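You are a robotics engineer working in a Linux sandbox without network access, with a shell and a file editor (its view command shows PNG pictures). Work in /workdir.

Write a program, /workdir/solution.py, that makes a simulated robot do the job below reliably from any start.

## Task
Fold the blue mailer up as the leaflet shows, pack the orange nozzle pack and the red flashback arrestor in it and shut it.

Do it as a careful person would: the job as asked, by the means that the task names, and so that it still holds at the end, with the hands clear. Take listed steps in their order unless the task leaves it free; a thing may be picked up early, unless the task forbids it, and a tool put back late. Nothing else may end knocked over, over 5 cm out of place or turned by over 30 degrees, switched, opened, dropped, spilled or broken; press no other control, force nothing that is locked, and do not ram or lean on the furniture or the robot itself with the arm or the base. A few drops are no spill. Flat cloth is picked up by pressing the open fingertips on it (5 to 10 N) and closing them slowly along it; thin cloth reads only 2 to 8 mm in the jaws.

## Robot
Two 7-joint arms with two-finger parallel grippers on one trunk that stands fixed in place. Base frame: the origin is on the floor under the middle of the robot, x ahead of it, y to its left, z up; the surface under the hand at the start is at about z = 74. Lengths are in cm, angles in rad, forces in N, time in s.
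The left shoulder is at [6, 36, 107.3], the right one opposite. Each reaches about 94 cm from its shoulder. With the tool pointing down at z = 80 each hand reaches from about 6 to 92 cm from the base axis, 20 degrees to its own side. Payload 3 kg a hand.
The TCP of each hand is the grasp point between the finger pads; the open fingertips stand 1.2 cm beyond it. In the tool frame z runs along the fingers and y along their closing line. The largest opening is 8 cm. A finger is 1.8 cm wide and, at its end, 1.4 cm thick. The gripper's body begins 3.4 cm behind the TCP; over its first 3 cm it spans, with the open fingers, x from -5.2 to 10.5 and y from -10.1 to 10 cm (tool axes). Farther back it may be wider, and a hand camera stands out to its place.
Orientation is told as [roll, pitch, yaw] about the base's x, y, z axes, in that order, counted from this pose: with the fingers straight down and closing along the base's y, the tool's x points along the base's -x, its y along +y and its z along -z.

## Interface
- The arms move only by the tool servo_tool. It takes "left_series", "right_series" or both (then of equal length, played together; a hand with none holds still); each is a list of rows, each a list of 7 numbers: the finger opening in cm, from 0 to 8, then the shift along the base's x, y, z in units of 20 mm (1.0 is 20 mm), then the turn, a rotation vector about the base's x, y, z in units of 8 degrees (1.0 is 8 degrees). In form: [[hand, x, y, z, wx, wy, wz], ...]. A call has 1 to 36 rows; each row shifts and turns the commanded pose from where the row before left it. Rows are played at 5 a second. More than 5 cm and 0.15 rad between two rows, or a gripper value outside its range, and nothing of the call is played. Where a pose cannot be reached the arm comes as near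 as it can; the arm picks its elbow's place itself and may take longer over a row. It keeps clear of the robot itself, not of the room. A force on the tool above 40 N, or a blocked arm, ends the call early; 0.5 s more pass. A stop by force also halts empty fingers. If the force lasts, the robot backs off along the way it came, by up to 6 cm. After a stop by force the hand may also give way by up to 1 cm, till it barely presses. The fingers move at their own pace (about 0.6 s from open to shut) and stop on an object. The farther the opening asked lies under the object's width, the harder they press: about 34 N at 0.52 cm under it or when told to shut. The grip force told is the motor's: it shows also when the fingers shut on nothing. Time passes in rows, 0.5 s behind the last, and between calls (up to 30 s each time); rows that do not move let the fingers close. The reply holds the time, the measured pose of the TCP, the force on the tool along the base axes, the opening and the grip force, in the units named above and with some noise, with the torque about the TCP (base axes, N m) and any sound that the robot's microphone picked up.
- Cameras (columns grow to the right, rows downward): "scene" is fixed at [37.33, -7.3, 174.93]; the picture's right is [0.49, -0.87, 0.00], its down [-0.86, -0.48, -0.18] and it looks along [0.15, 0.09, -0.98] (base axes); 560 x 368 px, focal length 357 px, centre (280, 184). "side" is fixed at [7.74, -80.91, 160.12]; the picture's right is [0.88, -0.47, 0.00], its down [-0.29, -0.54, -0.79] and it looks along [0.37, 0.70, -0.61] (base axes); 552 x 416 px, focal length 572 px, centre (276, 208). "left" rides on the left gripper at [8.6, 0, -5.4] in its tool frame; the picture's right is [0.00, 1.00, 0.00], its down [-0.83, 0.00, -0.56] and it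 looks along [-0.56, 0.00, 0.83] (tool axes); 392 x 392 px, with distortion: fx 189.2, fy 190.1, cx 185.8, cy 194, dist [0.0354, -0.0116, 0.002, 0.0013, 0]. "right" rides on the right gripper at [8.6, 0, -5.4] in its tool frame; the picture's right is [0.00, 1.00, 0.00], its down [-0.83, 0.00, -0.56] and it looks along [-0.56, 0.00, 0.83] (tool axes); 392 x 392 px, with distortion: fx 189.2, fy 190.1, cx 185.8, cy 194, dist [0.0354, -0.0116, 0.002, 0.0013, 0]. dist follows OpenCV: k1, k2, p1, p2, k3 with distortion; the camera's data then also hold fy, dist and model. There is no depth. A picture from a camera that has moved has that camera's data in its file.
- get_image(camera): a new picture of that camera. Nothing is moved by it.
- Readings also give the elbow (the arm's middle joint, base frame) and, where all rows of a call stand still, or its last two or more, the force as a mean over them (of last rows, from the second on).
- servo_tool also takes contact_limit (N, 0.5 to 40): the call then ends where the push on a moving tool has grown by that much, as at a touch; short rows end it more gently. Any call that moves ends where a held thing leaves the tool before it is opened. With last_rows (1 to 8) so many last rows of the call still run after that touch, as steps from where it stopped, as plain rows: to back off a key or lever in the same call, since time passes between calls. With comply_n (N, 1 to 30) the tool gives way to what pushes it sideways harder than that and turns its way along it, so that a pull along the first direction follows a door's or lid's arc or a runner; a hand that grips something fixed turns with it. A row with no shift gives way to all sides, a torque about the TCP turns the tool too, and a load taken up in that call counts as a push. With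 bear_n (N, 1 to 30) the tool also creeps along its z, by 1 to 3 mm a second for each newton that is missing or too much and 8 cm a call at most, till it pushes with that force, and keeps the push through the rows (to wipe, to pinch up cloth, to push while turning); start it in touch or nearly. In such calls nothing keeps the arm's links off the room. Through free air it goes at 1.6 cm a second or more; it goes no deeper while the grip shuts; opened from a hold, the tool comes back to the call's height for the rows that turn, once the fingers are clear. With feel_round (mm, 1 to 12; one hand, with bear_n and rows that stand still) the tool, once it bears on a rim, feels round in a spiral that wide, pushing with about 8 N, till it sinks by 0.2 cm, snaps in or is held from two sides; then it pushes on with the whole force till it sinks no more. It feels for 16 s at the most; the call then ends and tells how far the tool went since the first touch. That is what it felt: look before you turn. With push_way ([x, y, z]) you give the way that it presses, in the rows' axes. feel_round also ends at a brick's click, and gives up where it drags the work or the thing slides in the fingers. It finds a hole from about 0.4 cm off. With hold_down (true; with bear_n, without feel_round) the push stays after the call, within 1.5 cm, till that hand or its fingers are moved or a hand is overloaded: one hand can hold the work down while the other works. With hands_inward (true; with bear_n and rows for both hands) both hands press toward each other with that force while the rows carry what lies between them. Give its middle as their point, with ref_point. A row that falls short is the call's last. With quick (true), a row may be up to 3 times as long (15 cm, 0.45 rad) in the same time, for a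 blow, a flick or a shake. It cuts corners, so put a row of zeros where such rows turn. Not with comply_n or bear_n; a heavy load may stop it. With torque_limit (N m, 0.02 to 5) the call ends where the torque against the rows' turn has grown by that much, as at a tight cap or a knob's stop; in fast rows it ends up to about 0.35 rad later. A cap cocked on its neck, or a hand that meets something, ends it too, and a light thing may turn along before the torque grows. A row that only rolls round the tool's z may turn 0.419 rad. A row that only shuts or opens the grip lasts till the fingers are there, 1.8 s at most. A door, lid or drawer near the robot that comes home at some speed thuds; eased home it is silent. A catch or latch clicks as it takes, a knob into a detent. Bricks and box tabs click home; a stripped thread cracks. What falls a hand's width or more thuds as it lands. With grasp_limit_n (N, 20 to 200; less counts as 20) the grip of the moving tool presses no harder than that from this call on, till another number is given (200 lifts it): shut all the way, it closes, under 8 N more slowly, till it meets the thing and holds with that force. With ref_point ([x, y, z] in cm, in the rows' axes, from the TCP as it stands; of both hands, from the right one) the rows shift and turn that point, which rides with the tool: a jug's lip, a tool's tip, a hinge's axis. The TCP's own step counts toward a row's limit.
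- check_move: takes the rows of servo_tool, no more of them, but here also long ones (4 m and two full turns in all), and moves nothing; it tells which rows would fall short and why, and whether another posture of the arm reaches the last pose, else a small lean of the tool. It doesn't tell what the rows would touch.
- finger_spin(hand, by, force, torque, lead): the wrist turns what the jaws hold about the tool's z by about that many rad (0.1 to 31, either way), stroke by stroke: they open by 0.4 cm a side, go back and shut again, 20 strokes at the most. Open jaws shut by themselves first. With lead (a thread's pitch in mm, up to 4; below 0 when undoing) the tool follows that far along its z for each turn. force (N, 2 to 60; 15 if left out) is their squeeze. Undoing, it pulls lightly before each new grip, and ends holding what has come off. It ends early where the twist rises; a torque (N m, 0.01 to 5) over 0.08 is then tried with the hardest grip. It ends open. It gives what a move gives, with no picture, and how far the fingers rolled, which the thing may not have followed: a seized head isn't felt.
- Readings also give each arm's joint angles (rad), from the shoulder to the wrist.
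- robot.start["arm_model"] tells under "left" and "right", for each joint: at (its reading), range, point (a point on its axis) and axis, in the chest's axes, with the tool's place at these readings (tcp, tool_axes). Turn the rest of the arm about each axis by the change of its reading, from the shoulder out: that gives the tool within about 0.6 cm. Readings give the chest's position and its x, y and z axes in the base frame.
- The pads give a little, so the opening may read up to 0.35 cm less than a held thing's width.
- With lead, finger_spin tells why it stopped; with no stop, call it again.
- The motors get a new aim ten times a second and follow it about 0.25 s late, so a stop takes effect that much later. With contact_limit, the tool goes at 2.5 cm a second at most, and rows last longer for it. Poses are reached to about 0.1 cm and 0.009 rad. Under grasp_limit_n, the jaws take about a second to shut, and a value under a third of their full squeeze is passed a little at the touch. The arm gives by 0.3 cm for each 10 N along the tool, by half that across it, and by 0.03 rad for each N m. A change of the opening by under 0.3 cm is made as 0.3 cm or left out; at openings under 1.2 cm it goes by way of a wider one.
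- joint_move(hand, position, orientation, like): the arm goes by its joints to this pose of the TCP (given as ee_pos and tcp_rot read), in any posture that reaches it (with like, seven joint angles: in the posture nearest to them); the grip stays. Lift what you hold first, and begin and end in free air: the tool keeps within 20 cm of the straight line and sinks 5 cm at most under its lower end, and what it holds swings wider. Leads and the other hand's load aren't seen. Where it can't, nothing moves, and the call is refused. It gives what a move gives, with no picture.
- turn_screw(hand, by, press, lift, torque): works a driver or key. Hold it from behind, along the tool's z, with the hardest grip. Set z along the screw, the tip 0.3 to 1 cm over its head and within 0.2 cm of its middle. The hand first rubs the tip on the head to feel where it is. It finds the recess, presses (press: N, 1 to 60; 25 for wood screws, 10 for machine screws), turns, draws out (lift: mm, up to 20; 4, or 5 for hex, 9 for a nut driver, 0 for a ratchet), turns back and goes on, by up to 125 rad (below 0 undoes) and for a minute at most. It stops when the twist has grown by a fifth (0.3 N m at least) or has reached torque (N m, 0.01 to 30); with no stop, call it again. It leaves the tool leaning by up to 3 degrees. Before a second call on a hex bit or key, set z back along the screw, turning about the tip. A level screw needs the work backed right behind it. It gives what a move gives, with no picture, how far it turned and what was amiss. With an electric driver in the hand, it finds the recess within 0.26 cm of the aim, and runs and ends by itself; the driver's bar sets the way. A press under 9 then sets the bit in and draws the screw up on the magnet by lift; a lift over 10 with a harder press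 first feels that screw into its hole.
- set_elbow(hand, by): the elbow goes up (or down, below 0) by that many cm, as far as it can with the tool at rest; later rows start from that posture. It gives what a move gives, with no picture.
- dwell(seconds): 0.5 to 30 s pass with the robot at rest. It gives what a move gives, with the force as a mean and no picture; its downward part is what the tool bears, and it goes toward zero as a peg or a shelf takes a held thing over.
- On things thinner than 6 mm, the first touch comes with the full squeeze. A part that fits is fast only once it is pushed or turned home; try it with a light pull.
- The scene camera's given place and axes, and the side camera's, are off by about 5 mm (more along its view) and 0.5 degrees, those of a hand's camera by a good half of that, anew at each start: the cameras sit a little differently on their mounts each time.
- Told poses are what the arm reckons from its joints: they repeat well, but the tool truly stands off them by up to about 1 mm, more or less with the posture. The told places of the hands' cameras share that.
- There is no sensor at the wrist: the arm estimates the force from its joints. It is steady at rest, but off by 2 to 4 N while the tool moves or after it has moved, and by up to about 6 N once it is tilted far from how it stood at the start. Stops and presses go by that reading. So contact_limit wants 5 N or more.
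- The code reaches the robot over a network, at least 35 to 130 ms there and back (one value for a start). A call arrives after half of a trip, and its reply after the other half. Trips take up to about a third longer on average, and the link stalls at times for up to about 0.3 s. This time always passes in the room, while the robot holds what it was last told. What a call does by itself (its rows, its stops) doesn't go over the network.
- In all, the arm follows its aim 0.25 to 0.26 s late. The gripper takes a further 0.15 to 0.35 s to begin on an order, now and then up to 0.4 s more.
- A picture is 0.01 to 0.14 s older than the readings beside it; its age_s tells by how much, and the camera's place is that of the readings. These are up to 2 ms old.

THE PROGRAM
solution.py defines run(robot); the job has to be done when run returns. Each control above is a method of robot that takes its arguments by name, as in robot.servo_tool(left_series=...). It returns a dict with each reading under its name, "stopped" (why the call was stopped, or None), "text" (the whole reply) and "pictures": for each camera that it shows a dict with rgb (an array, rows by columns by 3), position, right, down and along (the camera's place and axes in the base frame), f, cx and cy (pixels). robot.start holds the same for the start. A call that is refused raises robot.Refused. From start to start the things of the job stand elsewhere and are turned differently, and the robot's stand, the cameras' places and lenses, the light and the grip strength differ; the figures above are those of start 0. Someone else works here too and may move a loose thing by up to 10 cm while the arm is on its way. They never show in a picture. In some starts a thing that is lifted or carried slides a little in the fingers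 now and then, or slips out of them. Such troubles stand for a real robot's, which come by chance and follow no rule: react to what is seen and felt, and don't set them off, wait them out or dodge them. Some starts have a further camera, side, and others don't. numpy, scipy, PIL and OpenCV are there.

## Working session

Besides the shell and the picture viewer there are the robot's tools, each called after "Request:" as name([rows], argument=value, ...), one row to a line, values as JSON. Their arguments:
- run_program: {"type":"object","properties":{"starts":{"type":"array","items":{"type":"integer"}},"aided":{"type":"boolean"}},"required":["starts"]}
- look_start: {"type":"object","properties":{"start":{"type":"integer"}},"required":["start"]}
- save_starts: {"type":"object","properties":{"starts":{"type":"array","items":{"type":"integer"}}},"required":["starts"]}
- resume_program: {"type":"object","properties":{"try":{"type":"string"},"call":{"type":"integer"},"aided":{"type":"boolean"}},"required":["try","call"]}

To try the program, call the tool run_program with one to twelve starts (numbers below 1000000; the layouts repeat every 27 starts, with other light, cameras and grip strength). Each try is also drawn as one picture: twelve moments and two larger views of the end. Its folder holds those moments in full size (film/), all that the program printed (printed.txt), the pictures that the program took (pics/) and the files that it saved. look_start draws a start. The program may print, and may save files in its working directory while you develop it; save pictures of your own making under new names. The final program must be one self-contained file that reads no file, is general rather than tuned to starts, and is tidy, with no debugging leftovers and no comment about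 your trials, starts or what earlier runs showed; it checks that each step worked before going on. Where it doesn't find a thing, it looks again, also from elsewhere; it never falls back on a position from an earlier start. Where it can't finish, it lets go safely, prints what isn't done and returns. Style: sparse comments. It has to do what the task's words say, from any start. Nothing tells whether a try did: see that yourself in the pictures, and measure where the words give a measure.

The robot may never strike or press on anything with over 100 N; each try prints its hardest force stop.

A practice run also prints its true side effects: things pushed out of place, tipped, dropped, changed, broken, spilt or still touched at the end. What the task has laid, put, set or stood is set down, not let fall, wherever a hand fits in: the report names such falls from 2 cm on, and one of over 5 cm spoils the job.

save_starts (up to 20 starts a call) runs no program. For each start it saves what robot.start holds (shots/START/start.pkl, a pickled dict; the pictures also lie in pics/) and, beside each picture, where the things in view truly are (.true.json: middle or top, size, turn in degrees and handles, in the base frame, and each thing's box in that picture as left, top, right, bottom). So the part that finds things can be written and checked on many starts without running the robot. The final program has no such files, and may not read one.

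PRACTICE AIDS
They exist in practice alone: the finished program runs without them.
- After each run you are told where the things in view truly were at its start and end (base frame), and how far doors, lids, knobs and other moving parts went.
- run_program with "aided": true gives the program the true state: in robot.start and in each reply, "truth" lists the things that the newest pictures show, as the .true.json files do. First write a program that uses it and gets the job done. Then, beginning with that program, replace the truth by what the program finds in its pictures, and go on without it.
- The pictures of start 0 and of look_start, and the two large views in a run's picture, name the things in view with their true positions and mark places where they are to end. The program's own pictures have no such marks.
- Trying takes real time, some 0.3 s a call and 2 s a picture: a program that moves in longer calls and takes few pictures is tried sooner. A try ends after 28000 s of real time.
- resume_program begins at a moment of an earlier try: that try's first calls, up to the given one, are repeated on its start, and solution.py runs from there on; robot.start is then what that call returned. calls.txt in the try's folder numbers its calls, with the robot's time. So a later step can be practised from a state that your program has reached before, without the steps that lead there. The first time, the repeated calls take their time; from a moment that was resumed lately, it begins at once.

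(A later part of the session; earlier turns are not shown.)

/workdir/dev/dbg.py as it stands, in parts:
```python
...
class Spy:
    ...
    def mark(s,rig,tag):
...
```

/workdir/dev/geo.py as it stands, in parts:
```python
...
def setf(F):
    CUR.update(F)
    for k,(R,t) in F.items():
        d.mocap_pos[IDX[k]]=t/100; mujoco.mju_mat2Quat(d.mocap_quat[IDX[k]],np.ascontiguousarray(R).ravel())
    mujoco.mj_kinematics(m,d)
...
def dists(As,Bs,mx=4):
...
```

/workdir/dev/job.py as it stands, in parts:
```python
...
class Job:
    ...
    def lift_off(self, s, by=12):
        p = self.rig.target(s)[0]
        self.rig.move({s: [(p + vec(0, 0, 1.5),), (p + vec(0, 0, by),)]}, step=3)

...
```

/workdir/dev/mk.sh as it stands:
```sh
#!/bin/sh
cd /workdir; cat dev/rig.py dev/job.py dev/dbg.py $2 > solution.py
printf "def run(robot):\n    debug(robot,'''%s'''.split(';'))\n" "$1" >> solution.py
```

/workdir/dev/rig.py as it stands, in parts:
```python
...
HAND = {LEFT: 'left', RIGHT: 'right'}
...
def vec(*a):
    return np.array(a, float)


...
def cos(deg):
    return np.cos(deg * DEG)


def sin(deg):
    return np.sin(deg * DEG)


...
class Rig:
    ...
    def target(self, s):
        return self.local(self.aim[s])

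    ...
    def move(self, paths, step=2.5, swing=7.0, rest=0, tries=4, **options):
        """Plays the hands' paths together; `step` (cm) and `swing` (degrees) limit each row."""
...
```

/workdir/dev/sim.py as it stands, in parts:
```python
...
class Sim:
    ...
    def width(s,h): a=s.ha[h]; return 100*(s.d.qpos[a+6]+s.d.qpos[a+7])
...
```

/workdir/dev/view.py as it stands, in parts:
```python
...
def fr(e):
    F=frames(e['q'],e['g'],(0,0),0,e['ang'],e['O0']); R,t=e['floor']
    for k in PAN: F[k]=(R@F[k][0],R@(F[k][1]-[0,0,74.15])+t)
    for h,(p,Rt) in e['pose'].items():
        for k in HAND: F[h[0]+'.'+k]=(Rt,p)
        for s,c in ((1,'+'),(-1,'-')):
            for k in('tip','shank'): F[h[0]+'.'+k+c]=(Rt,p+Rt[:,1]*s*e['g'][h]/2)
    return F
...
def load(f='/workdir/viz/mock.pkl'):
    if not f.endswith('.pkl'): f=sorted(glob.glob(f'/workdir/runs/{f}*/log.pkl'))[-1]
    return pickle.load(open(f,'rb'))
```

```bash
cd /workdir; cat runs/052_start29/marks.txt | cut -c1-220 | head -90; cat dev/sim.py
```

```text
== done calibrate calls 13
[21] height 0.23 re0.01,0.00,0.61  @52.5,-2.0,-0.1 y0
[22] height 0.08 
[23] B push le0.30,0.28,0.15  @52.4,-1.9,-0.1 y0
[24] B 56 le0.16,0.22,0.14 B=46 Lid=14 lW=7 @52.4,-1.9,-0.1 y1
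[25] B rest B=10 lW=1 @52.4,-1.9,-0.1 y0
[32] B under Lid=-1 @52.5,-1.9,-0.1 y0
[33] B scoop B=59 Lid=9 lW=8 @52.4,-1.9,0.0 y0
[34] B grip B=65 Lid=6 lW=-0 @52.4,-1.9,-0.1 y0
[35] B 135 le-0.10,-0.02,0.40 B=131 Lid=-34 @52.4,-1.9,-0.1 y1
[36] B over le-0.17,-0.03,0.54 B=160 Lid=-63 lBe=-72 rBe=-72
[38] B back le-0.21,0.09,0.02 B=85 Lid=-25 lBe=-42 rBe=-42 @52.5,-1.9,-0.1 y1
[41] F held re-0.08,0.01,0.56 
[42] F tilt le-0.13,-0.04,0.13 re-0.08,0.08,0.59 F=60 B=83 Lid=-62 @49.4,-1.9,5.3 y1 t61
[46] F down F=31 B=90 Lid=-31 @53.2,-2.0,0.0 y1
[49] B free le-0.24,-0.00,-0.04  @53.3,-2.0,-0.1 y1
[52] parked F=31? B=90? Lid=-31 lBe=-42 rBe=-42
== done back_wall calls 52
[58] F under le0.05,-0.08,0.58 
[59] F 70 le0.20,-0.10,0.57 re-0.14,-0.10,0.02 F=62 @53.7,-2.1,0.0 y2
  NOTE stopped in row 7 (left hand): the force on the tool passed its limit at 40 N (the readings are from after the stop); the commanded pose is now the measured one
[62] F 134 re-0.10,0.10,0.15 F=73 B=86 @56.8,-1.4,-0.1 y13
[63] F over re-0.13,-0.01,0.17 F=78 @56.9,-1.4,-0.1 y13
[65] F free re-0.06,0.10,0.13 F=44
[69] parked F=44? B=86? Lid=-32 lBe=-42 rBe=-42?
== done front_wall calls 69
[75] E behind re0.17,-0.25,0.58 lFe=-2 @57.1,-1.7,0.0 y13
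  NOTE stopped in row 17 (right hand): the force on the tool passed its limit at 40 N (the readings are from after the stop); the commanded pose is now the measured on
[78] E over le0.18,0.94,0.05 re0.39,-0.81,0.60 F=39 B=82 rFe=-4 rBe=-45 @61.8,-8.6,0.0 y5
[80] E free re0.29,-0.40,0.61  @61.9,-8.3,0.0 y4
[81] E behind  @61.9,-8.2,0.0 y4
[83] E over 
[85] E free 
[89] parked F=40 B=82? Lid=-33 lBe=-41? rFe=-1 rBe=-42 @61.7,-7.6,0.0 y6
== done ears(1) calls 89
[95] E behind le0.14,0.12,0.58 rFe=-3 @61.8,-7.5,0.0 y6
[96] E over re0.02,0.35,0.05 F=18 rFe=-1 @65.8,-5.1,0.0 y18
[98] E free F=30
[99] E behind rBe=-40
[101] E over 
[103] E free 
[107] parked F=30? B=82? Lid=-33 lBe=-40 rBe=-40? @65.7,-5.1,0.0 y18
== done ears(-1) calls 107
[113] pinched 0.00 
[115] S tipped 
[116] S under 
[117] S level 
[118] S 48 
[119] S 90 
[120] S 137 
[121] S 160 
[122] S rock 
[124] S pinch 0.00 
[127] S pressed 
[133] parked F=30? B=82? Lid=-33 lBe=-40 rBe=-40?
== done side(1) calls 133
[139] pinched 0.00 le0.06,0.02,0.10 
[141] S tipped 
[142] S under 
[143] S level 
[144] S 48 
[145] S 90 
[146] S 137 
[147] S 160 
[148] S rock 
[150] S pinch 0.00 
[153] S pressed 
[159] parked F=30? B=82? Lid=-33 lBe=-40 rBe=-40?
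== done side(-1) calls 159
[169] took 4.16 
[171] down 4.16  ora [-0.6  3.6  1.7] y-162 t13
[175] parked F=30? B=82? Lid=-33 lBe=-40 rBe=-40? @65.7,-5.1,-0.1 y18 ora [-0.7  3.7  1.1] y-162 t0
[182] took 2.11  ora [-0.7  3.7  1.1] y-162 t0
[184] down 2.11  ora [-0.7  3.7  1.1] y-162 t0 red [ 1.5 -3.4  1.7] y-162 t14
[188] parked F=30? B=82? Lid=-33 lBe=-40 rBe=-40? ora [-0.7  3.7  1.1] y-162 t0 red [ 1.5 -3.7  1.2] y-162 t0
== done items calls 188
  NOTE right hand out of reach, approached as far as the arm can: row 12 (row 12: the arm is stretched; short by 0.6 cm and 0.035 rad)
[192] TROUBLE 
"""Offline physics mock: blank with plastic creases, two sprung hands, same call interface as the robot."""
import sys; sys.path.insert(0,'/workdir/dev'); sys.path.insert(0,'/workdir')
import dry, numpy as np, mujoco, pickle, geo, cv2
from geo import V,PAN,HAND,D,Rot,fk,ik,M
R0=np.diag([-1.,1,-1])
from lib import SH
LONG={v:k for k,v in SH.items()}
WID=dict(F=19,B=19,Lid=17.4,T=16.6,Fe=5.8,Be=5.8,O=12.3,I=11.6,W=11.1)
wid=lambda k:WID[k] if k in WID else 11.6 if k[1:]=='T' else WID[k[1:]]
S=lambda v:' '.join('%.5f'%x for x in np.ravel(v))
def build(O,yaw,items,mu):
    assets=''
    def geom(name,P,extra):
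        nonlocal assets
        lo,hi=P.min(0),P.max(0)
        if len(P)==8 and np.all(np.isclose(P,lo)|np.isclose(P,hi)): return f'<geom name="{name}" type="box" pos="{S((lo+hi)/200)}" size="{S((hi-lo)/200)}" {extra}/>'
        assets+=f'<mesh name="{name}" vertex="{S(P/100)}"/>'; return f'<geom name="{name}" type="mesh" mesh="{name}" {extra}/>'
    def panel(k):
        par,pv,ax,_=PAN[k]; P=V[k].copy()
        if k[1:]=='I': P[:,1]=np.clip(P[:,1],-22.9,22.9)
        j='<freejoint name="floor"/>' if par is None else f'<joint name="{k}" pos="{S(np.r_[pv,0]/100)}" axis="{S(np.r_[ax,0])}" range="-60 178" damping="0.002" armature="2e-5" stiffness="0.1"/>'
        pos=f'pos="{S([O[0]/100,O[1]/100,.7415])}" euler="0 0 {yaw}"' if par is None else ''
        return f'<body name="{k}" {pos}>{j}'+geom(k,P,f'density="170" friction="{mu[0]}"')+''.join(panel(c) for c in PAN if PAN[c][0]==k)+'</body>'
    w=panel('floor'); act=''
    w+=f'<geom name="table" type="box" pos="{S([(O[0]+17)/100,0,.72])}" size=".353 .8 .02" friction="0.65"/>'
    for n,(c,a,sz,ms) in items.items(): w+=f'<body name="{n}" pos="{S(np.array(c)/100)}" euler="0 0 {a}"><freejoint name="{n}"/><geom name="{n}" type="box" size="{S(np.array(sz)/200)}" mass="{ms}" friction="0.6"/></body>'
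    for h in 'lr':
        w+=f'<body name="{h}" gravcomp="1"><inertial pos="0 0 0" mass="2" diaginertia=".02 .02 .02"/>'
        for i,a in enumerate(('1 0 0','0 1 0','0 0 1')): w+=f'<joint name="{h}{i}" type="slide" axis="{a}"/>'; act+=f'<position joint="{h}{i}" kp="{3000 if i==2 else 2300}" kv="140"/>'
        for i,a in enumerate(('1 0 0','0 1 0','0 0 1')): w+=f'<joint name="{h}{i+3}" axis="{a}"/>'; act+=f'<position joint="{h}{i+3}" kp="33" kv="1.6"/>'
        for k in HAND: w+=geom(f'{h}.{k}',V[f'{h}.{k}']@R0,'mass="0" friction="0.5"')
        for s,c in ((1,'+'),(-1,'-')):
            w+=f'<body name="{h}{c}" gravcomp="1"><inertial pos="0 0 0" mass=".1" diaginertia="1e-4 1e-4 1e-4"/><joint name="{h}{c}" type="slide" axis="0 {s} 0" range="0 .04" damping="60" armature="0.5"/>'+''.join(geom(f'{h}.{k}{c}',V[f'{h}.{k}{c}']@R0,f'mass="0" friction="{mu[1]}" condim="4"') for k in('tip','shank'))+'</body>'
            act+=f'<position joint="{h}{c}" kp="13000" forcerange="-35 35"/>'
        w+='</body>'
    return f'<mujoco><option timestep="0.001" integrator="implicitfast" cone="elliptic" impratio="10" noslip_iterations="3"/><default><geom solref="0.004 1" solimp="0.97 0.995 0.001"/></default><asset>{assets}</asset><worldbody>{w}</worldbody><actuator>{act}</actuator><contact><exclude body1="l+" body2="l-"/><exclude body1="r+" body2="r-"/></contact><equality><joint joint1="l+" joint2="l-"/><joint joint1="r+" joint2="r-"/></equality></mujoco>'
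K=[k for k in PAN if k!='floor']
class Refused(Exception): pass
class Sim:
    Refused=Refused
    def __init__(s,start=0,mu=(.5,1.0),tau=.0075,state=None,preset=None,verbose=True):
        from tr import truth
        import os; os.chdir('/workdir'); t=truth(start); st=pickle.load(open(f'/workdir/shots/{start}/start.pkl','rb')); s.O0=t['blue mailer']['centre']
        it={n:(t[k]['centre'],t[k]['yaw'],t[k]['size'],ms) for n,k,ms in (('pack','orange nozzle pack',.05),('arr','red flashback arrestor',.12))}
        if os.environ.get('IN'): it={n:(np.r_[s.O0[:2],75.3]+[.4,y,0],0,it[n][2],ms) for n,y,ms in (('pack',3.7,.04),('arr',-3.8,.1))}
        s.m=m=mujoco.MjModel.from_xml_string(build(s.O0,t['blue mailer']['yaw']+90,it,mu)); s.d=d=mujoco.MjData(m); s.verbose=verbose
        s.qa=np.array([m.joint(k).qposadr[0] for k in K]); s.jid=np.array([m.joint(k).id for k in K]); s.tau=tau*np.array([wid(k) for k in K])
        s.rest=np.zeros(len(K)); s.mx=np.full(len(K),12.); s.lock=set(); s.t=0; s.cmd={}; s.q={}; s.log=[]; s.eul={}; s.g={}; s.gc={}; s.tag=''
        s.ha={h:m.joint(h[0]+'0').qposadr[0] for h in M}; s.ca={'left':0,'right':8}
        for h in M:
            s.cmd[h]=(np.array(st[h+'_ee_pos']),Rot.from_euler('xyz',st[h+'_tcp_rot']).as_matrix()@R0); s.q[h]=np.array(st[h+'_joint angles']); s.eul[h]=np.zeros(3); s.g[h]=s.gc[h]=8.
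            s.aim(h,*s.cmd[h]); d.qpos[s.ha[h]:s.ha[h]+8]=d.ctrl[s.ca[h]:s.ca[h]+8]
        for k,a in (preset or {}).items():
            i=K.index(k); s.mx[i]=abs(a)/.6+8; s.rest[i]=np.sign(a)*.47*(s.mx[i]-12); d.qpos[s.qa[i]]=a*D
        if state:
            z=pickle.load(open(state,'rb')); d.qpos[:]=z.pop('qpos'); d.ctrl[:]=z.pop('ctrl'); s.__dict__.update(z)
        mujoco.mj_forward(m,d); s.gn=[m.geom(i).name for i in range(m.ngeom)]; s.con={}; s.start=s.reply()
    def dump(s,f): pickle.dump(dict(qpos=s.d.qpos.copy(),ctrl=s.d.ctrl.copy(),**{k:getattr(s,k) for k in('rest','mx','lock','t','cmd','q','eul','g','gc')}),open(f,'wb'))
    def aim(s,h,p,R):
        e=Rot.from_matrix(R@R0).as_euler('XYZ'); e=s.eul[h]+(e-s.eul[h]+np.pi)%(2*np.pi)-np.pi; s.eul[h]=e; c=s.ca[h]; s.d.ctrl[c:c+3]=p/100; s.d.ctrl[c+3:c+6]=e; s.d.ctrl[c+6:c+8]=s.gc[h]/200
    def pose(s,h): b=s.d.body(h[0]); return b.xpos*100,b.xmat.reshape(3,3)@R0
    def force(s,h): c=s.ca[h]; return -s.d.actuator_force[c:c+3].copy()
    def ang(s): return dict(zip(K,s.d.qpos[s.qa]/D))
    def tick(s):
        a=s.d.qpos[s.qa]/D; s.mx=np.maximum(s.mx,abs(a)); e=12+.53*(s.mx-12); s.rest=np.clip(s.rest,a-e,a+e)
        k=.82*s.tau*(s.mx/12)**.07/(e*D); s.sl=np.clip(getattr(s,'sl',a+1.5*np.sign(a)),a-1.5,a+1.5); k2=.18*s.tau/(1.5*D); r=(k*s.rest+k2*s.sl)/(k+k2); k=k+k2
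        for c in 'lr':
            i=[K.index(c+x) for x in 'OTI']
            if c not in s.lock and a[i[0]]>86 and a[i].sum()>266: s.lock.add(c); s.sound='a click'
            if c in s.lock: r[i]=90; k[i]=3
        s.m.jnt_stiffness[s.jid]=k; s.m.qpos_spring[s.qa]=r*D
        for h in M: s.gc[h]+=np.clip(s.g[h]-s.gc[h],-.14,.14); c=s.ca[h]; s.d.ctrl[c+6:c+8]=s.gc[h]/200
        mujoco.mj_step(s.m,s.d,10); s.t+=.01
    def contacts(s):
        f=np.zeros(6); tot={}
        for i in range(s.d.ncon):
            c=s.d.contact[i]; a,b=sorted((s.gn[c.geom1],s.gn[c.geom2]),key=lambda n:'.' not in n)
            if '.' not in a and (a=='table' or b=='table'): continue
            mujoco.mj_contactForce(s.m,s.d,i,f); tot[a,b]=tot.get((a,b),0)+f[0]
        for k,v in tot.items():
            if v>(.2 if '.' in k[0] else 4): s.con[k]=max(s.con.get(k,0),v)
    def snap(s):
        for h in M:
            s.q[h],e=dry.step(h,*s.cmd[h],s.q[h],it=8)
            if e>.3: s.con['REACH',h]=max(e,s.con.get(('REACH',h),0))
        b=s.d.body('floor'); s.log.append(dict(tag=s.tag,t=s.t,q=dict(s.q),pose={h:s.pose(h) for h in M},g={h:s.width(h) for h in M},floor=(b.xmat.reshape(3,3).copy(),b.xpos*100),ang=s.ang(),O0=s.O0,items={n:(s.d.body(n).xmat.reshape(3,3).copy(),s.d.body(n).xpos*100) for n in('pack','arr')}))
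    def width(s,h): a=s.ha[h]; return 100*(s.d.qpos[a+6]+s.d.qpos[a+7])
    def reply(s,stopped=None):
        r=dict(clock=round(s.t,1),stopped=stopped,text=getattr(s,'sound',''),pictures={}); s.sound=''
        for h in M:
            p,R=s.pose(h); r[h+'_ee_pos']=list(p); r[h+'_tcp_rot']=list(Rot.from_matrix(R@R0).as_euler('xyz')); r[h+'_wrist_force']=list(s.force(h)); r[h+'_grip_width']=round(s.width(h),2); r[h+'_joint angles']=list(s.q[h]); r[h+'_grip_force']=abs(s.d.actuator_force[s.ca[h]+6])
        def thing(n,name,off):
            b=s.d.body(n); R=b.xmat.reshape(3,3); return dict(name=name,centre=list(np.round(b.xpos*100,2)),yaw=round(np.arctan2(R[1,0],R[0,0])/D+off,1),tilt=round(np.arccos(min(1,R[2,2]))/D))
        fl=s.d.body('floor'); r['truth']=[thing('floor','blue mailer',-90),thing('pack','orange nozzle pack',0),thing('arr','red flashback arrestor',0)]+[dict(name=LONG[k],now=a) for k,a in s.ang().items()]
        return r
    def servo_tool(s,left_series=None,right_series=None,contact_limit=None,ref_point=None,**k):
        ser={h:x for h,x in(('left',left_series),('right',right_series)) if x is not None}; n=len(next(iter(ser.values()))); assert n<=36; stop=None; F0={h:s.force(h) for h in M}
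        for i in range(n):
            a={h:s.cmd[h] for h in ser}; nt=20
            for h in ser:
                row=np.array(ser[h][i]); assert np.linalg.norm(row[1:4])*2<=5.001 and np.linalg.norm(row[4:])*8*D<=.1501 and 0<=row[0]<=8,row; s.g[h]=row[0]
                if contact_limit: nt=max(nt,int(np.linalg.norm(row[1:4])*2/2.5*100))
            for j in range(1,nt+1):
                for h in ser:
                    row=np.array(ser[h][i]); s.cmd[h]=(a[h][0]+row[1:4]*2*j/nt,Rot.from_rotvec(row[4:]*8*D*j/nt).as_matrix()@a[h][1]); s.aim(h,*s.cmd[h])
                s.tick()
                if j%10==0: s.contacts()
                if j%5==0:
                    for h in M:
                        if s.con and np.linalg.norm(s.force(h))>40 and not stop: stop=f'stopped in row {i+1} ({h} hand): the force on the tool passed its limit'
                        if contact_limit and h in ser and np.linalg.norm(s.force(h)-F0[h])>contact_limit and i+j>10: stop='the force on the tool changed by as much as was asked'
                if stop: break
            s.snap()
            if stop:
                for h in ser: s.cmd[h]=s.pose(h); s.aim(h,*s.cmd[h])
                break
        return s.dwell(.5,stop)
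    def joint_move(s,hand,position,orientation,like):
        import dry; s.q[hand]=dry.nearest(hand,*s.cmd[hand],np.array(like))[0]; return s.reply()
    def dwell(s,seconds,stop=None):
        for j in range(int(min(seconds,1)*100)): s.tick()
        s.contacts(); s.snap(); return s.reply(stop)
    def get_image(s,camera): r=s.reply(); return dict(truth=r['truth'],pictures={camera:None})
    def report(s):
        c=s.con; s.con={}; return ' '.join(f'{a}|{b}={v:.0f}' if v>3 else f'{a}|{b}={v:.1f}' for (a,b),v in sorted(c.items()))
```

```bash
cd /workdir; cat dev/view.py dev/scan.py dev/dry.py dev/chk.py; sed -n 56,66p runs/052_start29/calls.txt | cut -c1-260; cat runs/052_start29/printed.txt | head -20
```

```text
"""view.py LOG [tags or indices]: clearances per tag and renders."""
import sys; sys.path.insert(0,'/workdir/dev')
from geo import *
import pickle,glob
V['pack']=box((-4.25,4.25),(-2.1,2.1),(-.95,.95)); V['arr']=box((-3.95,3.95),(-1.1,1.1),(-.95,.95))
for k in('pack','arr'): HULL[k]=ConvexHull(V[k])
def fr(e):
    F=frames(e['q'],e['g'],(0,0),0,e['ang'],e['O0']); R,t=e['floor']
    for k in PAN: F[k]=(R@F[k][0],R@(F[k][1]-[0,0,74.15])+t)
    for h,(p,Rt) in e['pose'].items():
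        for k in HAND: F[h[0]+'.'+k]=(Rt,p)
        for s,c in ((1,'+'),(-1,'-')):
            for k in('tip','shank'): F[h[0]+'.'+k+c]=(Rt,p+Rt[:,1]*s*e['g'][h]/2)
    return F
ARMP=lambda S:[k for k in S if k[2:] in ARM['left']]
def clear(log,step=2,card=False,lim=3):
    out={}
    for e in log[::step]:
        setf(fr(e)); o=out.setdefault(e['tag'],{})
        ds=dists(L,Rr,lim)[:1]+dists([k for k in L+Rr if 'tip' not in k and 'shank' not in k],['table'],1.0)[:1]+dists(L+Rr,['leaflet','plate'],2.5)[:1]+dists(ARMP(L+Rr),CARD,1.5)[:1]+dists(L+Rr,['zoneL','zoneR'],.5)[:1]
        if card: ds+=dists(L+Rr,CARD,.15)
        for x,a,b in ds: o[a,b]=min(o.get((a,b),9),x)
        for h in M:
            lo,hi=M[h]['range'].T; mg=np.minimum(e['q'][h]-lo,hi-e['q'][h])
            if mg.min()<.04 and mg.argmin()!=6: o['J',h[0]+str(mg.argmin()+1)]=min(o.get(('J',h[0]+str(mg.argmin()+1)),9),round(mg.min(),2))
    for t,o in out.items():
        if o: print('  clr',t,' '.join(f'{a}|{b}={x:.1f}' for (a,b),x in sorted(o.items(),key=lambda kv:kv[1])[:6]))
def show(log,which,eyes=((-35,-35,30),),cols=5,f=620,size=(320,280),skip=('zoneL','zoneR','plate','l5w','l5f','l5u','elb','up','l6a','l6b'),at=(2,0,6)):
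    ims=[]
    for w in which:
        e=log[w] if isinstance(w,(int,np.integer)) else [x for x in log if x['tag']==w][-1]; F=fr(e); F.update(e.get('items',{})); O=np.r_[e['floor'][1][:2],74]
        for eye in eyes:
            im=render(F,O+at+np.array(eye),O+at,f=f,size=size,skip=skip)[0]; cv2.putText(im,f"{e['tag']} {e['t']:.0f}",(4,14),0,.45,(0,0,200),1); ims.append(im)
    while len(ims)%cols: ims.append(ims[0]*0)
    cv2.imwrite('/workdir/viz/a.png',np.vstack([np.hstack(ims[i:i+cols]) for i in range(0,len(ims),cols)]))
def span(log,tag,n):
    I=[i for i,e in enumerate(log) if e['tag'] in tag.split(',')]; return [I[int(round(x))] for x in np.linspace(0,len(I)-1,n)]
def load(f='/workdir/viz/mock.pkl'):
    if not f.endswith('.pkl'): f=sorted(glob.glob(f'/workdir/runs/{f}*/log.pkl'))[-1]
    return pickle.load(open(f,'rb'))
import sys; sys.path.insert(0,'/workdir/dev')
import dry,numpy as np
from kin import M
np.set_printoptions(precision=2,suppress=True,linewidth=200)
CORN=[(47.5,-2),(47.5,13),(58.5,-2),(58.5,13)]
def worst(G,stage,origins=CORN,yaws=(0,)):
    out={h:(9,) for h in M}
    for O in origins:
      for yaw in yaws:
        r=dry.go(G,O,'park;'+stage,yaw)
        for e in r.log:
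            if not e['tag'].startswith(stage.split(';')[-1]): continue
            for h,x in e['err'].items():
                lo,hi=M[h]['range'].T; m=np.minimum(e['q'][h]-lo,hi-e['q'][h]); m[3]=min(m[3],e['q'][h][3]-.55)
                v=m.min()-(x if x>.1 else 0)
                if v<out[h][0]: out[h]=(v,'j%d'%(m.argmin()+1),O,e['tag'].split(':')[1])
    return out
fmt=lambda o:' | '.join('%s %.2f %s %s %s'%(h[0],*v) for h,v in o.items() if len(v)>1)
if __name__=='__main__':
    G=dry.load()
    for st in sys.argv[1].split(';'):
        for a in eval(sys.argv[2]):
            G['SW'].update({1:a,-1:a}); print(st,a,fmt(worst(G,st)))
"""Kinematics-only robot: follows rows with a resolved-rate IK and logs the postures."""
import sys,os; sys.path.insert(0,'/workdir/dev'); sys.path.insert(0,'/workdir')
import numpy as np, pickle
from kin import M,fk,Rot
D=np.pi/180; R0=np.diag([-1.,1,-1])
W=np.ones(7)
def step(h,p,R,q,it=4,lim=.25):
    lo,hi=M[h]['range'].T; q=q.copy()
    for _ in range(it):
        pc,Rc,P,Ax,_T=fk(h,q); e=np.r_[(p-pc)/30,Rot.from_matrix(R@Rc.T).as_rotvec()]
        if np.linalg.norm(e)<1e-3: break
        J=np.vstack([np.cross(Ax,pc-P).T/30,Ax.T]); w=W.copy()
        for k in range(3):
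            dq=w*(J.T@np.linalg.solve((J*w)@J.T+1e-5*np.eye(6),e)); bad=((q+dq<lo)|(q+dq>hi))&(w>1e-3)
            if not bad.any(): break
            w[bad]=1e-4
        q=np.clip(q+dq*min(1,.3/np.abs(dq).max()),lo,hi)
    return q,np.linalg.norm(e)*30
def nearest(h,p,R,like):
    q=np.array(like,float)
    for _ in range(12):
        q,e=step(h,p,R,q,12); pc,Rc,P,Ax,_T=fk(h,q); J=np.vstack([np.cross(Ax,pc-P).T/30,Ax.T]); n=np.linalg.svd(J)[2][-1]; q=q+.7*n*(n@(like-q))
    return step(h,p,R,q,20)
class Refused(Exception): pass
class Dry:
    Refused=Refused
    def __init__(s,O,yaw=0,q=None):
        st=pickle.load(open('/workdir/shots/0/start.pkl','rb')); s.O=O; s.yaw=yaw; s.q=dict(q) if q else {h:np.array(st[h+'_joint angles']) for h in M}; s.cmd={h:fk(h,s.q[h])[:2] for h in M}; s.g={h:8 for h in M}; s.log=[]; s.calls=[]; s.t=0; s.tag=''; s.start=s.reply()
    def reply(s):
        r=dict(clock=s.t,stopped=None,text='heard: click, click',pictures={})
        for h in M: p,R=s.cmd[h]; r.update({h+'_ee_pos':list(p),h+'_tcp_rot':list(Rot.from_matrix(R@R0).as_euler('xyz')),h+'_wrist_force':[0,0,0],h+'_grip_width':max(s.g[h],.28),h+'_joint angles':list(s.q[h])})
        s.calls.append(dict(s.q)); return r
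    def snap(s,e): s.log.append(dict(tag='',t=s.t,q=dict(s.q),pose=dict(s.cmd),g=dict(s.g),floor=(Rot.from_euler('z',s.yaw*D).as_matrix(),np.r_[s.O,74.15]),ang={},O0=s.O,err=e))
    def servo_tool(s,left_series=None,right_series=None,**k):
        ser={h:x for h,x in(('left',left_series),('right',right_series)) if x is not None}
        for i in range(len(next(iter(ser.values())))):
            e={}
            for h in ser:
                row=np.array(ser[h][i]); s.g[h]=row[0]; n=2 if np.abs(row[1:]).max()>.6 else 1
                for _ in range(n):
                    s.cmd[h]=(s.cmd[h][0]+row[1:4]*2/n,Rot.from_rotvec(row[4:]*8*D/n).as_matrix()@s.cmd[h][1]); s.q[h],e[h]=step(h,*s.cmd[h],s.q[h])
            s.t+=.2; s.snap(e)
        return s.reply()
    def joint_move(s,hand,position,orientation,like):
        s.cmd[hand]=(np.array(position),Rot.from_euler('xyz',orientation).as_matrix()@R0); s.q[hand],e=nearest(hand,*s.cmd[hand],np.array(like)); s.snap({hand:e}); return s.reply()
    def dwell(s,seconds): return s.reply()
def load():
    G={}
    for f in ['rig','job']+os.environ.get('X','').split(): exec(compile(open(f'/workdir/dev/{f}.py').read(),f,'exec'),G)
    return G
def go(G,O,stages,yaw=0,q=None):
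    r=Dry(O,yaw,q); done=[0]
    def mark(j,t):
        for e in r.log[done[0]:]: e['tag']=cur+':'+' '.join(w for w in t.split() if '.' not in w)
        done[0]=len(r.log)
    def look(j,*a,**k): j.rig.origin=np.r_[O,74.]; j.rig.axes=G['turn']('z',yaw); j.ang.update(Lid=-33,B=89)
    G['Job'].find=lambda j,n,s=None:(np.array([8.,(34 if 'pack' in n else -32),0]),G.get('IY',0)); G['Job'].snap=lambda *a:0; G['Job'].mark=mark; G['Job'].look=look; job=G['Job'](r); job.look()
    for cur in stages.split(';'): eval('job.'+cur) if '(' in cur else getattr(job,cur)()
    return r
import sys; sys.path.insert(0,'/workdir/dev'); sys.path.insert(0,'/workdir')
from geo import *
import geo
from lib import R0,rx,ry,rz,A,tipz
QH={'left':np.array([0.061,-0.51,0.042,2.649,0.024,1.002,0.084]),'right':np.array([-0.061,-0.51,-0.042,2.649,-0.024,1.002,-0.084])}
def reach(h,p,R,q0=None,n=10):
    q=QH[h] if q0 is None else q0; p0,Ra=fk(h,q)[:2]; rv=Rot.from_matrix(R@Ra.T).as_rotvec()
    n=max(1,int(max(np.linalg.norm(p-p0)/5,np.linalg.norm(rv)/.2)))
    for i in range(1,n+1): q,e=ik(h,p0+(p-p0)*i/n,Rot.from_rotvec(rv*i/n).as_matrix()@Ra,q,it=6 if i<n else 40)
    return q,e
def margin(h,q): lo,hi=M[h]['range'].T; m=np.minimum(q-lo,hi-q); return round(float(m.min()),2),int(m.argmin())+1
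NF=lambda S:[k for k in S if 'tip' not in k]
def chk(l=None,r=None,ang={},O=(50,5),O0=None,q0=None,tag='',show=None,quiet=False,tips=False):
    O=np.array([O[0],O[1],74.]); q=dict(QH); g={'left':8,'right':8}; s=tag; res={}
    for h,P in (('left',l),('right',r)):
        if P is None: continue
        q[h],e=reach(h,O+P[0],P[1],None if q0 is None else q0[h]); g[h]=P[2]; s+=f' {h[0]}:err{e:.1f} m{margin(h,q[h])}'; res[h]=(e,margin(h,q[h])[0])
    F=frames(q,g,O,0,ang,O0); setf(F)
    aa=dists(L,Rr,6); env=dists(NF(L+Rr),['table','leaflet'],2.5); cd=dists((L+Rr) if tips else NF(L+Rr),CARD,1.0)
    f=lambda v,n:' '.join(f'{a}|{b}={x}' for x,a,b in v[:n])
    if not quiet: print(s,'AA',f(aa,2),'ENV',f(env,2),'CARD',f(cd,4))
    if show is not None:
        for eye in ((40,-25,40),(-5,0,70)) if show is True or not hasattr(show,'__len__') else show: IMS.append(render(F,O+eye,O+[0,0,4],f=520,size=(400,340))[0])
    return q,res,aa,env,cd
IMS=[]
def save(cols=4):
    while len(IMS)%cols: IMS.append(IMS[0]*0)
    cv2.imwrite('/workdir/viz/a.png',np.vstack([np.hstack(IMS[i:i+cols]) for i in range(0,len(IMS),cols)]))
56 104.5 s servo_tool
57 106.0 s servo_tool
58 110.3 s servo_tool
59 114.5 s servo_tool
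60 116.3 s servo_tool
61 117.7 s servo_tool
62 118.8 s servo_tool
63 120.5 s servo_tool
64 129.1 s dwell
65 133.0 s servo_tool
66 134.6 s servo_tool
TROUBLE a pose was out of reach
flaps F=30 B=82 Lid=-33 T=-0 lFe=-1 lBe=-40 lO=0 lT=-0 lI=0 lW=-1 rFe=-2 rBe=-40 rO=0 rT=0 rI=-0 rW=1
```

```bash
cd /workdir; cat > /tmp/a.py <<'E'
import sys; sys.path.insert(0,'/workdir/dev')
from view import *
np.set_printoptions(precision=2,suppress=True,linewidth=200)
for run in ('052_start29','052_start33'):
    log=load(f'/workdir/runs/{run}/log.pkl')
    print(run)
    for i,e in enumerate(log):
        if e['tag'].startswith('F ') and 98<e['t']<130:
            setf(fr(e)); print(i,e['tag'],e['t'],dists(L,Rr,6)[:2],e['q']['left'],e['q']['right'])
E
python3 /tmp/a.py; ls runs/052_start29/film
```

```text
052_start29
41 F under 104.5 [] [ 0.69  0.56 -0.19  2.2   0.32  0.48  0.24] [-0.4   0.18  0.59  2.01  0.12  1.22  0.11]
42 F under 106.0 [] [ 0.68  0.58 -0.19  2.19  0.33  0.47  0.24] [-0.4   0.18  0.59  2.01  0.12  1.22  0.11]
43 F under 110.3 [] [ 0.68  0.58 -0.19  2.19  0.33  0.47  0.24] [-0.02  0.49  0.57  2.53  2.65  0.51 -0.83]
44 F 70 114.5 [] [ 0.68  0.58 -0.19  2.19  0.33  0.47  0.25] [-0.11  0.45  0.65  2.44  2.5   0.38 -0.67]
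45 F 134 116.3 [(5.66, 'l.l5w', 'r.cam')] [ 0.68  0.58 -0.19  2.19  0.33  0.46  0.24] [-0.12  0.5   0.64  2.35  2.41  0.34 -0.6 ]
46 F 134 117.7 [(5.46, 'l.l5w', 'r.cam')] [ 0.68  0.58 -0.19  2.19  0.33  0.46  0.24] [-0.12  0.5   0.64  2.35  2.41  0.33 -0.6 ]
47 F 134 118.8 [(5.62, 'l.l5w', 'r.cam')] [ 0.68  0.58 -0.19  2.19  0.33  0.46  0.25] [-0.11  0.56  0.62  2.29  2.35  0.32 -0.59]
48 F over 120.5 [] [ 0.68  0.58 -0.19  2.19  0.33  0.46  0.25] [-0.1   0.6   0.6   2.26  2.34  0.32 -0.6 ]
49 F free 129.1 [] [ 0.68  0.58 -0.19  2.19  0.33  0.46  0.25] [-0.1   0.6   0.6   2.26  2.34  0.32 -0.6 ]
052_start33
41 F under 110.8 [] [ 0.68  0.64 -0.31  2.08  0.42  0.57  0.09] [-0.3   0.21  0.58  1.97  0.13  1.2   0.2 ]
42 F under 112.3 [] [ 0.67  0.65 -0.3   2.08  0.43  0.56  0.08] [-0.3   0.21  0.58  1.97  0.13  1.2   0.2 ]
43 F under 116.8 [] [ 0.67  0.65 -0.3   2.08  0.43  0.56  0.08] [ 0.13  0.58  0.49  2.31  2.57  0.4  -0.71]
44 F 70 120.8 [(5.89, 'l.l5w', 'r.cam')] [ 0.67  0.65 -0.3   2.07  0.43  0.56  0.09] [ 0.04  0.57  0.57  2.2   2.41  0.28 -0.56]
45 F 134 123.0 [(4.28, 'l.l5w', 'r.cam'), (5.26, 'l.l5f', 'r.cam')] [ 0.67  0.65 -0.3   2.07  0.43  0.56  0.09] [ 0.01  0.68  0.59  2.05  2.23  0.21 -0.45]
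46 F over 124.9 [(4.76, 'l.l5w', 'r.cam'), (5.57, 'l.l5f', 'r.cam')] [ 0.67  0.65 -0.3   2.08  0.43  0.55  0.09] [-0.    0.73  0.59  2.01  2.22  0.2  -0.47]
00_0s.png
01_22s.png
02_46s.png
03_74s.png
04_99s.png
05_129s.png
06_170s.png
07_212s.png
08_261s.png
09_317s.png
10_373s.png
11_402s.png
```

```bash
cd /workdir; cat > /tmp/a.py <<'E'
import sys; sys.path.insert(0,'/workdir/dev')
from view import *
np.set_printoptions(precision=2,suppress=True,linewidth=200)
for run in ('052_start29',):
    log=load(f'/workdir/runs/{run}/log.pkl')
    print(run)
    for i,e in enumerate(log):
        if 39<=i<=50 or 58<=i<=64:
            print(i,e['tag'],e['t'],e['pose']['left'][0],e['pose']['right'][0],e['floor'][1],'%.1f'%(np.arctan2(e['floor'][0][1,0],e['floor'][0][0,0])/D),e['ang']['F'])
E
python3 /tmp/a.py; grep -l "passed its limit" runs/*/printed.txt runs/*/marks.txt 2>/dev/null; grep -h "passed its limit" runs/*/printed.txt | cut -c1-120 | sort | uniq -c
```

```text
052_start29
39 parked 99.9 [ 58.02  19.99 101.03] [ 58.03 -24.   100.9 ] [53.3 -2.  74.1] 1.0 31.3
40 parked 102.2 [ 58.04  20.   101.03] [ 57.99 -24.05 100.99] [53.3 -2.  74.1] 1.0 31.3
41 F under 104.5 [53.05 12.   76.07] [ 58.   -24.03 100.99] [53.3 -2.  74.1] 1.0 31.3
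42 F under 106.0 [53.09 11.94 75.57] [ 57.96 -24.01 101.01] [53.3 -2.  74.1] 1.0 31.3
43 F under 110.3 [53.12 11.92 75.57] [38.39 -7.78 76.34] [53.3 -2.  74.1] 1.0 31.3
44 F 70 114.5 [53.27 11.9  75.56] [43.32 -7.87 79.58] [53.7 -2.1 74.2] 2.0 62.4
45 F 134 116.3 [53.48 12.03 75.69] [46.84 -7.86 79.67] [56.9 -1.4 74.6] 13.0 55.4
46 F 134 117.7 [53.32 11.98 75.59] [46.81 -7.77 79.68] [56.8 -1.4 74.5] 12.0 59.2
47 F 134 118.8 [53.3  11.97 75.58] [48.58 -7.58 78.77] [56.8 -1.4 74.1] 13.0 73.3
48 F over 120.5 [53.24 11.95 75.57] [49.44 -7.67 77.72] [56.9 -1.4 74.1] 13.0 78.5
49 F free 129.1 [53.24 11.95 75.57] [49.46 -7.66 77.71] [56.9 -1.4 74.1] 13.0 78.5
50 F free 133.0 [53.23 11.95 75.57] [ 42.45 -10.69  85.69] [56.9 -1.4 74.1] 13.0 43.8
58 E over 153.6 [49.12 10.8  77.33] [ 61.32 -20.17  75.82] [61.7 -4.9 74.2] 3.0 37.9
59 E over 154.9 [49.11 10.83 77.34] [ 61.4  -20.11  75.78] [61.7 -4.8 74.2] 3.0 37.9
60 E over 159.0 [49.32  6.18 77.35] [ 61.7  -20.45  75.81] [61.8 -8.6 74.2] 5.0 39.0
61 E free 162.6 [49.31  6.16 77.36] [ 61.69 -20.45  75.8 ] [61.8 -8.6 74.2] 5.0 39.0
62 E free 166.9 [46.79 16.61 79.89] [ 61.51 -20.07  75.82] [61.9 -8.3 74.2] 4.0 39.6
63 E behind 170.1 [66.44 15.03 77.73] [ 61.5  -20.04  75.82] [61.9 -8.2 74.2] 4.0 39.6
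64 E over 177.8 [60.12  8.51 77.31] [ 61.5  -20.03  75.82] [61.9 -8.2 74.2] 4.0 39.6
runs/006_start7/printed.txt
runs/010_start0/printed.txt
runs/011_start0/printed.txt
runs/012_start0/printed.txt
runs/014_start7/printed.txt
runs/015_start7/printed.txt
runs/020_start0/printed.txt
runs/022_start0/printed.txt
runs/024_start0/printed.txt
runs/026_start0/printed.txt
runs/027_start0/printed.txt
runs/029_start0/printed.txt
runs/030_start0/printed.txt
runs/031_start0/printed.txt
runs/033_start0/printed.txt
runs/052_start29/marks.txt
      1   NOTE ['stopped in row 3 (left hand): the force on the tool passed its limit at 40 N (the readings are from after the s
      1   NOTE ['stopped in row 5 (left hand): the force on the tool passed its limit at 40 N (the readings are from after the s
      1   NOTE stopped in row 11 (right hand): the force on the tool passed its limit at 40 N (the readings are from after th
      1   NOTE stopped in row 12 (left hand): the force on the tool passed its limit at 40 N (the readings are from after the
      1   NOTE stopped in row 12 (right hand): the force on the tool passed its limit at 40 N (the readings are from after th
      2   NOTE stopped in row 2 (right hand): the force on the tool passed its limit at 40 N (the readings are from after the
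      1   NOTE stopped in row 5 (left hand): the force on the tool passed its limit at 40 N (the readings are from after the 
      1   NOTE stopped in row 5 (right hand): the force on the tool passed its limit at 40 N (the readings are from after the
      1   NOTE stopped in row 5 (right hand): the force on the tool passed its limit at 40 N (the readings are from after the st
      1   STOP stopped in row 11 (left hand): the force on the tool passed its limit at 40 N (the reading
      1   STOP stopped in row 14 (right hand): the force on the tool passed its limit at 46 N (the readin
      1   STOP stopped in row 18 (right hand): the force on the tool passed its limit at 42 N (the readin
      1   STOP stopped in row 19 (left hand): the force on the tool passed its limit at 40 N (the reading
      1   STOP stopped in row 20 (left hand): the force on the tool passed its limit at 40 N (the reading
      1   STOP stopped in row 3 (right hand): the force on the tool passed its limit at 51 N (the reading
      2   STOP stopped in row 6 (left hand): the force on the tool passed its limit at 40 N (the readings
      1   STOP stopped in row 9 (right hand): the force on the tool passed its limit at 40 N (the reading
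      1 TROUBLE stopped in row 11 (right hand): the force on the tool passed its limit at 40 N (the readings are from after the 
      1 TROUBLE stopped in row 12 (left hand): the force on the tool passed its limit at 40 N (the readings are from after the s
      1 TROUBLE stopped in row 2 (right hand): the force on the tool passed its limit at 40 N (the readings are from after the s
      1 TROUBLE stopped in row 3 (left hand): the force on the tool passed its limit at 40 N (the readings are from after the st
      1 TROUBLE stopped in row 5 (left hand): the force on the tool passed its limit at 40 N (the readings are from after the st
```

```bash
cd /workdir; cat > /tmp/a.py <<'E'
import sys,glob; sys.path.insert(0,'/workdir/dev')
from view import *
np.set_printoptions(precision=2,suppress=True,linewidth=200)
def bottom(a,c):
    O,T,I=[a[c+k]*D for k in 'OTI']; u=lambda x:np.array([np.cos(x),np.sin(x)])
    return np.array([9.8,.15])+6.3*u(O)+.7*u(O+T)+6.2*u(O+T+I)
for f in sorted(glob.glob('/workdir/runs/04[0-3]*/log.pkl'))+['/workdir/runs/052_start33/log.pkl']:
    log=load(f); print(f)
    for i,e in enumerate(log):
        if e['tag'].startswith(('S 160','S rock','S pinch','S press')):
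            c,h=('l','left') if e['pose']['left'][0][1]-e['floor'][1][1]>7.5 else ('r','right')
            print(' ',e['tag'],c,[e['ang'][c+k] for k in 'OTI'],bottom(e['ang'],c),e['g'][h])
E
python3 /tmp/a.py; grep -c click runs/04[0-3]*/printed.txt
```

```text
/workdir/runs/040_start0/log.pkl
/workdir/runs/041_start0/log.pkl
/workdir/runs/042_start0/log.pkl
  S 160 r [89.7, 98.4, 60.1] [6.84 0.59] 2.31
  S rock r [89.1, 76.7, 93.7] [8.09 0.52] 1.5
  S pinch 0.91 r [89.1, 76.6, 94.0] [8.11 0.52] 1.5
  S pinch 0.91 r [89.8, 75.6, 104.6] [9.14 0.43] 0.91
  S pressed r [89.7, 78.6, 100.6] [9.03 0.39] 3.01
  S pressed r [89.6, 79.2, 100.1] [9.04 0.39] 0.0
  S pressed r [90.4, 89.3, 90.1] [9.03 0.25] 0.0
/workdir/runs/043_start0/log.pkl
/workdir/runs/052_start33/log.pkl
  S 160 l [89.9, 98.1, 61.8] [6.98 0.53] 2.16
  S rock l [89.1, 78.2, 91.3] [7.99 0.53] 1.56
  S pinch 1.30 l [89.1, 78.2, 91.4] [8.   0.52] 1.52
  S pinch 1.30 l [90.1, 71.8, 100.5] [8.3  0.52] 1.3
  S pinch 0.92 l [89.8, 73.2, 106.9] [9.14 0.45] 1.2
  S pinch 0.92 l [89.9, 81.1, 99.2] [9.14 0.36] 0.92
  S pressed l [89.6, 81.0, 98.3] [9.03 0.37] 3.04
  S pressed l [89.6, 81.0, 98.3] [9.03 0.37] 0.0
  S pressed l [90.4, 86.5, 92.8] [9.02 0.29] 0.0
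  S 160 r [90.1, 98.5, 61.1] [6.95 0.53] 2.18
  S rock r [89.2, 76.4, 94.1] [8.1  0.52] 1.52
  S pinch 0.90 r [89.2, 76.5, 94.1] [8.11 0.52] 1.5
  S pinch 0.90 r [89.5, 69.4, 111.0] [9.19 0.5 ] 0.9
  S pressed r [89.9, 69.4, 109.3] [9.  0.5] 3.0
  S pressed r [89.9, 69.4, 109.2] [8.99 0.5 ] 0.0
  S pressed r [90.4, 69.1, 109.5] [8.99 0.5 ] 0.0
runs/040_start0/printed.txt:0
runs/041_start0/printed.txt:1
runs/042_start0/printed.txt:1
runs/043_start0/printed.txt:0
```

```bash
cd /workdir; cat > dev/x1.py <<'E'
def finish(self,s):
    rig=self.rig
    p,R=rig.target(s)
    rig.move({s:(None,None,1.0)},rest=5)
    self.mark('S 1.0 %.2f'%rig.width(s))
    for z in (3.45,3.2,2.95,2.7):
        rig.move({s:(vec(p[0],p[1],z),)},step=0.15,rest=2)
        self.mark('S palm %.2f %.2f %s'%(z,rig.width(s),rig.reading[HAND[s]+'_wrist_force']))
    rig.move({s:(None,None,3)},rest=4)
    self.lift_off(s)
    self.mark('parked')
Job.finish=finish
E
sh dev/mk.sh 'finish(-1)' dev/x1.py
```

```text
(no output)
```

Request:
resume_program(try="052_start33", call=148, aided=true)

```text
start 33: the program ran to its end; ended at 364 s after 10 calls; force stops 0; side effects: mailer front is still touched; picture: runs/053_start33/film.png
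truly, at the start (base frame, cm): blue mailer middle [57.5, 3.0, 74.1], turned -90.0 degrees; orange nozzle pack middle [66.1, 37.2, 74.9], turned -114.0 degrees; blue mailer inside top [57.9, 3.0, 74.3], turned -90.0 degrees; red flashback arrestor middle [68.0, -31.0, 75.0], turned 50.0 degrees; blue mailer right inner wall middle [57.5, -16.9, 74.1], turned to 0.0 degrees (shut 90.0, open 0.0); blue mailer right wall top middle [57.5, -13.5, 74.1], turned to 0.0 degrees (shut 90.0, open 0.0); blue mailer right outer wall middle [57.5, -10.0, 74.1], turned to 0.0 degrees (shut 90.0, open 0.0); blue mailer right front ear middle [48.3, -9.2, 74.1], turned to -0.0 degrees (shut 90.0, open 0.0); blue mailer left inner wall middle [57.5, 22.9, 74.1], turned to 0.0 degrees (shut 90.0, open 0.0); blue mailer left wall top middle [57.5, 19.5, 74.1], turned to 0.0 degrees (shut 90.0, open 0.0); blue mailer left front ear middle [48.3, 15.3, 74.1], turned to -0.0 degrees (shut 90.0, open 0.0); blue mailer left outer wall middle [57.5, 16.0, 74.1], turned to 0.0 degrees (shut 90.0, open 0.0); blue mailer right back ear middle [66.7, -9.2, 74.1], turned to 0.0 degrees (shut 90.0, open 0.0); blue mailer front wall middle [48.2, 3.0, 74.1], turned to 0.0 degrees (shut 90.0, open 0.0); blue mailer left back ear middle [66.7, 15.3, 74.1], turned to 0.0 degrees (shut 90.0, open 0.0); blue mailer back wall middle [66.8, 3.0, 74.1], turned to -0.0 degrees (shut 90.0, open 0.0)
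truly, at the end (base frame, cm): blue mailer middle [58.8, 3.0, 74.2], turned -87.0 degrees; orange nozzle pack middle [66.1, 37.2, 74.9], turned -114.0 degrees; blue mailer inside top [59.2, 3.0, 74.3], turned -87.0 degrees; red flashback arrestor middle [68.0, -31.0, 75.0], turned 50.0 degrees; blue mailer left front ear middle [54.9, 12.3, 77.2], turned to 89.5 degrees (shut 90.0, open 0.0); blue mailer front wall middle [52.7, 2.6, 77.3], turned to 90.1 degrees (shut 90.0, open 0.0); blue mailer left wall top middle [58.3, 12.5, 80.5], turned to 86.5 degrees (shut 90.0, open 0.0); blue mailer right wall top middle [59.3, -6.5, 80.6], turned to 69.4 degrees (shut 90.0, open 0.0); blue mailer left inner wall middle [58.3, 12.1, 77.4], turned to 92.8 degrees (shut 90.0, open 0.0); blue mailer left outer wall middle [58.3, 12.8, 77.3], turned to 89.6 degrees (shut 90.0, open 0.0); blue mailer right lid wing middle [69.5, -7.5, 85.3], turned to -0.0 degrees (shut 90.0, open 0.0); blue mailer right inner wall middle [59.3, -6.1, 77.6], turned to 109.2 degrees (shut 90.0, open 0.0); blue mailer left back ear middle [61.8, 12.7, 77.3], turned to 89.5 degrees (shut 90.0, open 0.0); blue mailer right outer wall middle [59.3, -6.8, 77.3], turned to 89.9 degrees (shut 90.0, open 0.0); blue mailer right back ear middle [62.8, -6.3, 77.3], turned to 89.6 degrees (shut 90.0, open 0.0); blue mailer right front ear middle [55.9, -6.7, 77.2], turned to 89.6 degrees (shut 90.0, open 0.0)
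truly, parts that move: blue mailer right inner wall turns from 90 (shut) to 0 (open) degrees: 0 at the start, -0.1 to 111 on the way, 109.2 at the end; blue mailer right wall top turns from 90 (shut) to 0 (open) degrees: 0 at the start, -0.4 to 99.2 on the way, 69.4 at the end; blue mailer right outer wall turns from 90 (shut) to 0 (open) degrees: 0 at the start, 0 to 90.6 on the way, 89.9 at the end; blue mailer right front ear turns from 90 (shut) to 0 (open) degrees: -0 at the start, -11 to 167.9 on the way, 89.6 at the end; blue mailer left inner wall turns from 90 (shut) to 0 (open) degrees: 0 at the start, 0 to 106.9 on the way, 92.8 at the end; blue mailer left wall top turns from 90 (shut) to 0 (open) degrees: 0 at the start, -0.4 to 98.1 on the way, 86.5 at the end; blue mailer left front ear turns from 90 (shut) to 0 (open) degrees: -0 at the start, -11 to 165.5 on the way, 89.5 at the end; blue mailer left outer wall turns from 90 (shut) to 0 (open) degrees: 0 at the start, 0 to 90.8 on the way, 89.6 at the end
finish(-1) F=90 B=88 lFe=90 lBe=90 lO=90 lT=86 lI=93 rFe=90 rBe=90 rO=90 rT=69 rI=109 rW=-0
```

```bash
cd /workdir; cat runs/053_start33/marks.txt; cat > dev/sb.py <<'E'
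import sys,glob; sys.path.insert(0,'/workdir/dev')
from view import *
np.set_printoptions(precision=2,suppress=True,linewidth=200)
def bottom(a,c):
    O,T,I=[a[c+k]*D for k in 'OTI']; u=lambda x:np.array([np.cos(x),np.sin(x)])
    return np.array([9.8,.15])+6.3*u(O)+.7*u(O+T)+6.2*u(O+T+I)
for f in sorted(glob.glob(f'/workdir/runs/{sys.argv[1]}*/log.pkl')):
    log=load(f); print(f)
    for i,e in enumerate(log):
        if e['tag'].startswith(('S 160','S rock','S pinch','S press','S palm','S 1.')):
            c,h=('l','left') if e['pose']['left'][0][1]-e['floor'][1][1]>7.5 else ('r','right')
            print(' ',e['tag'][:12],c,[e['ang'].get(c+k) for k in 'OTI'],bottom(e['ang'],c),e['g'][h],e['pose'][h][0][2]-74)
E
python3 dev/sb.py 053
```

```text
[1] S 1.0 1.04 re-0.06,0.10,-0.04 F=90 B=88 lFe=90 lBe=90 lO=90 lT=86 lI=93 rFe=90 rBe=90 rO=90 rT=69 rI=109 @58.8,2.9,-0.1 y3
[2] S palm 3.45 1.04 [-1.1, 2.7, 6.4] 
[3] S palm 3.20 1.04 [-3.7, 1.1, 12.6] re0.03,0.07,0.21 
[4] S palm 2.95 1.04 [-5.7, -0.2, 17.0] re0.04,0.08,0.45 
[5] S palm 2.70 1.04 [-7.8, -1.4, 21.5] re0.05,0.09,0.70 
[7] parked re-0.06,-0.04,-0.34 F=90 B=88? lFe=90 lBe=90 lO=90 lT=86 lI=93 rFe=90 rBe=90 rO=90 rT=69 rI=109 @58.8,3.0,0.0 y3
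== done finish(-1) calls 7
/workdir/runs/053_start33/log.pkl
  S 1.0 1.04 r [89.5, 69.4, 111.0] [9.19 0.5 ] 0.9 4.430000000000007
  S 1.0 1.04 r [89.9, 69.3, 109.4] [9.01 0.5 ] 1.04 4.390000000000001
  S palm 3.45  r [89.9, 69.3, 109.4] [9.01 0.5 ] 1.04 3.4099999999999966
  S palm 3.20  r [89.9, 69.4, 109.3] [9.  0.5] 1.04 3.4099999999999966
  S palm 2.95  r [89.9, 69.4, 109.3] [9.  0.5] 1.04 3.4000000000000057
  S palm 2.70  r [89.9, 69.4, 109.3] [9.  0.5] 1.04 3.4000000000000057
```

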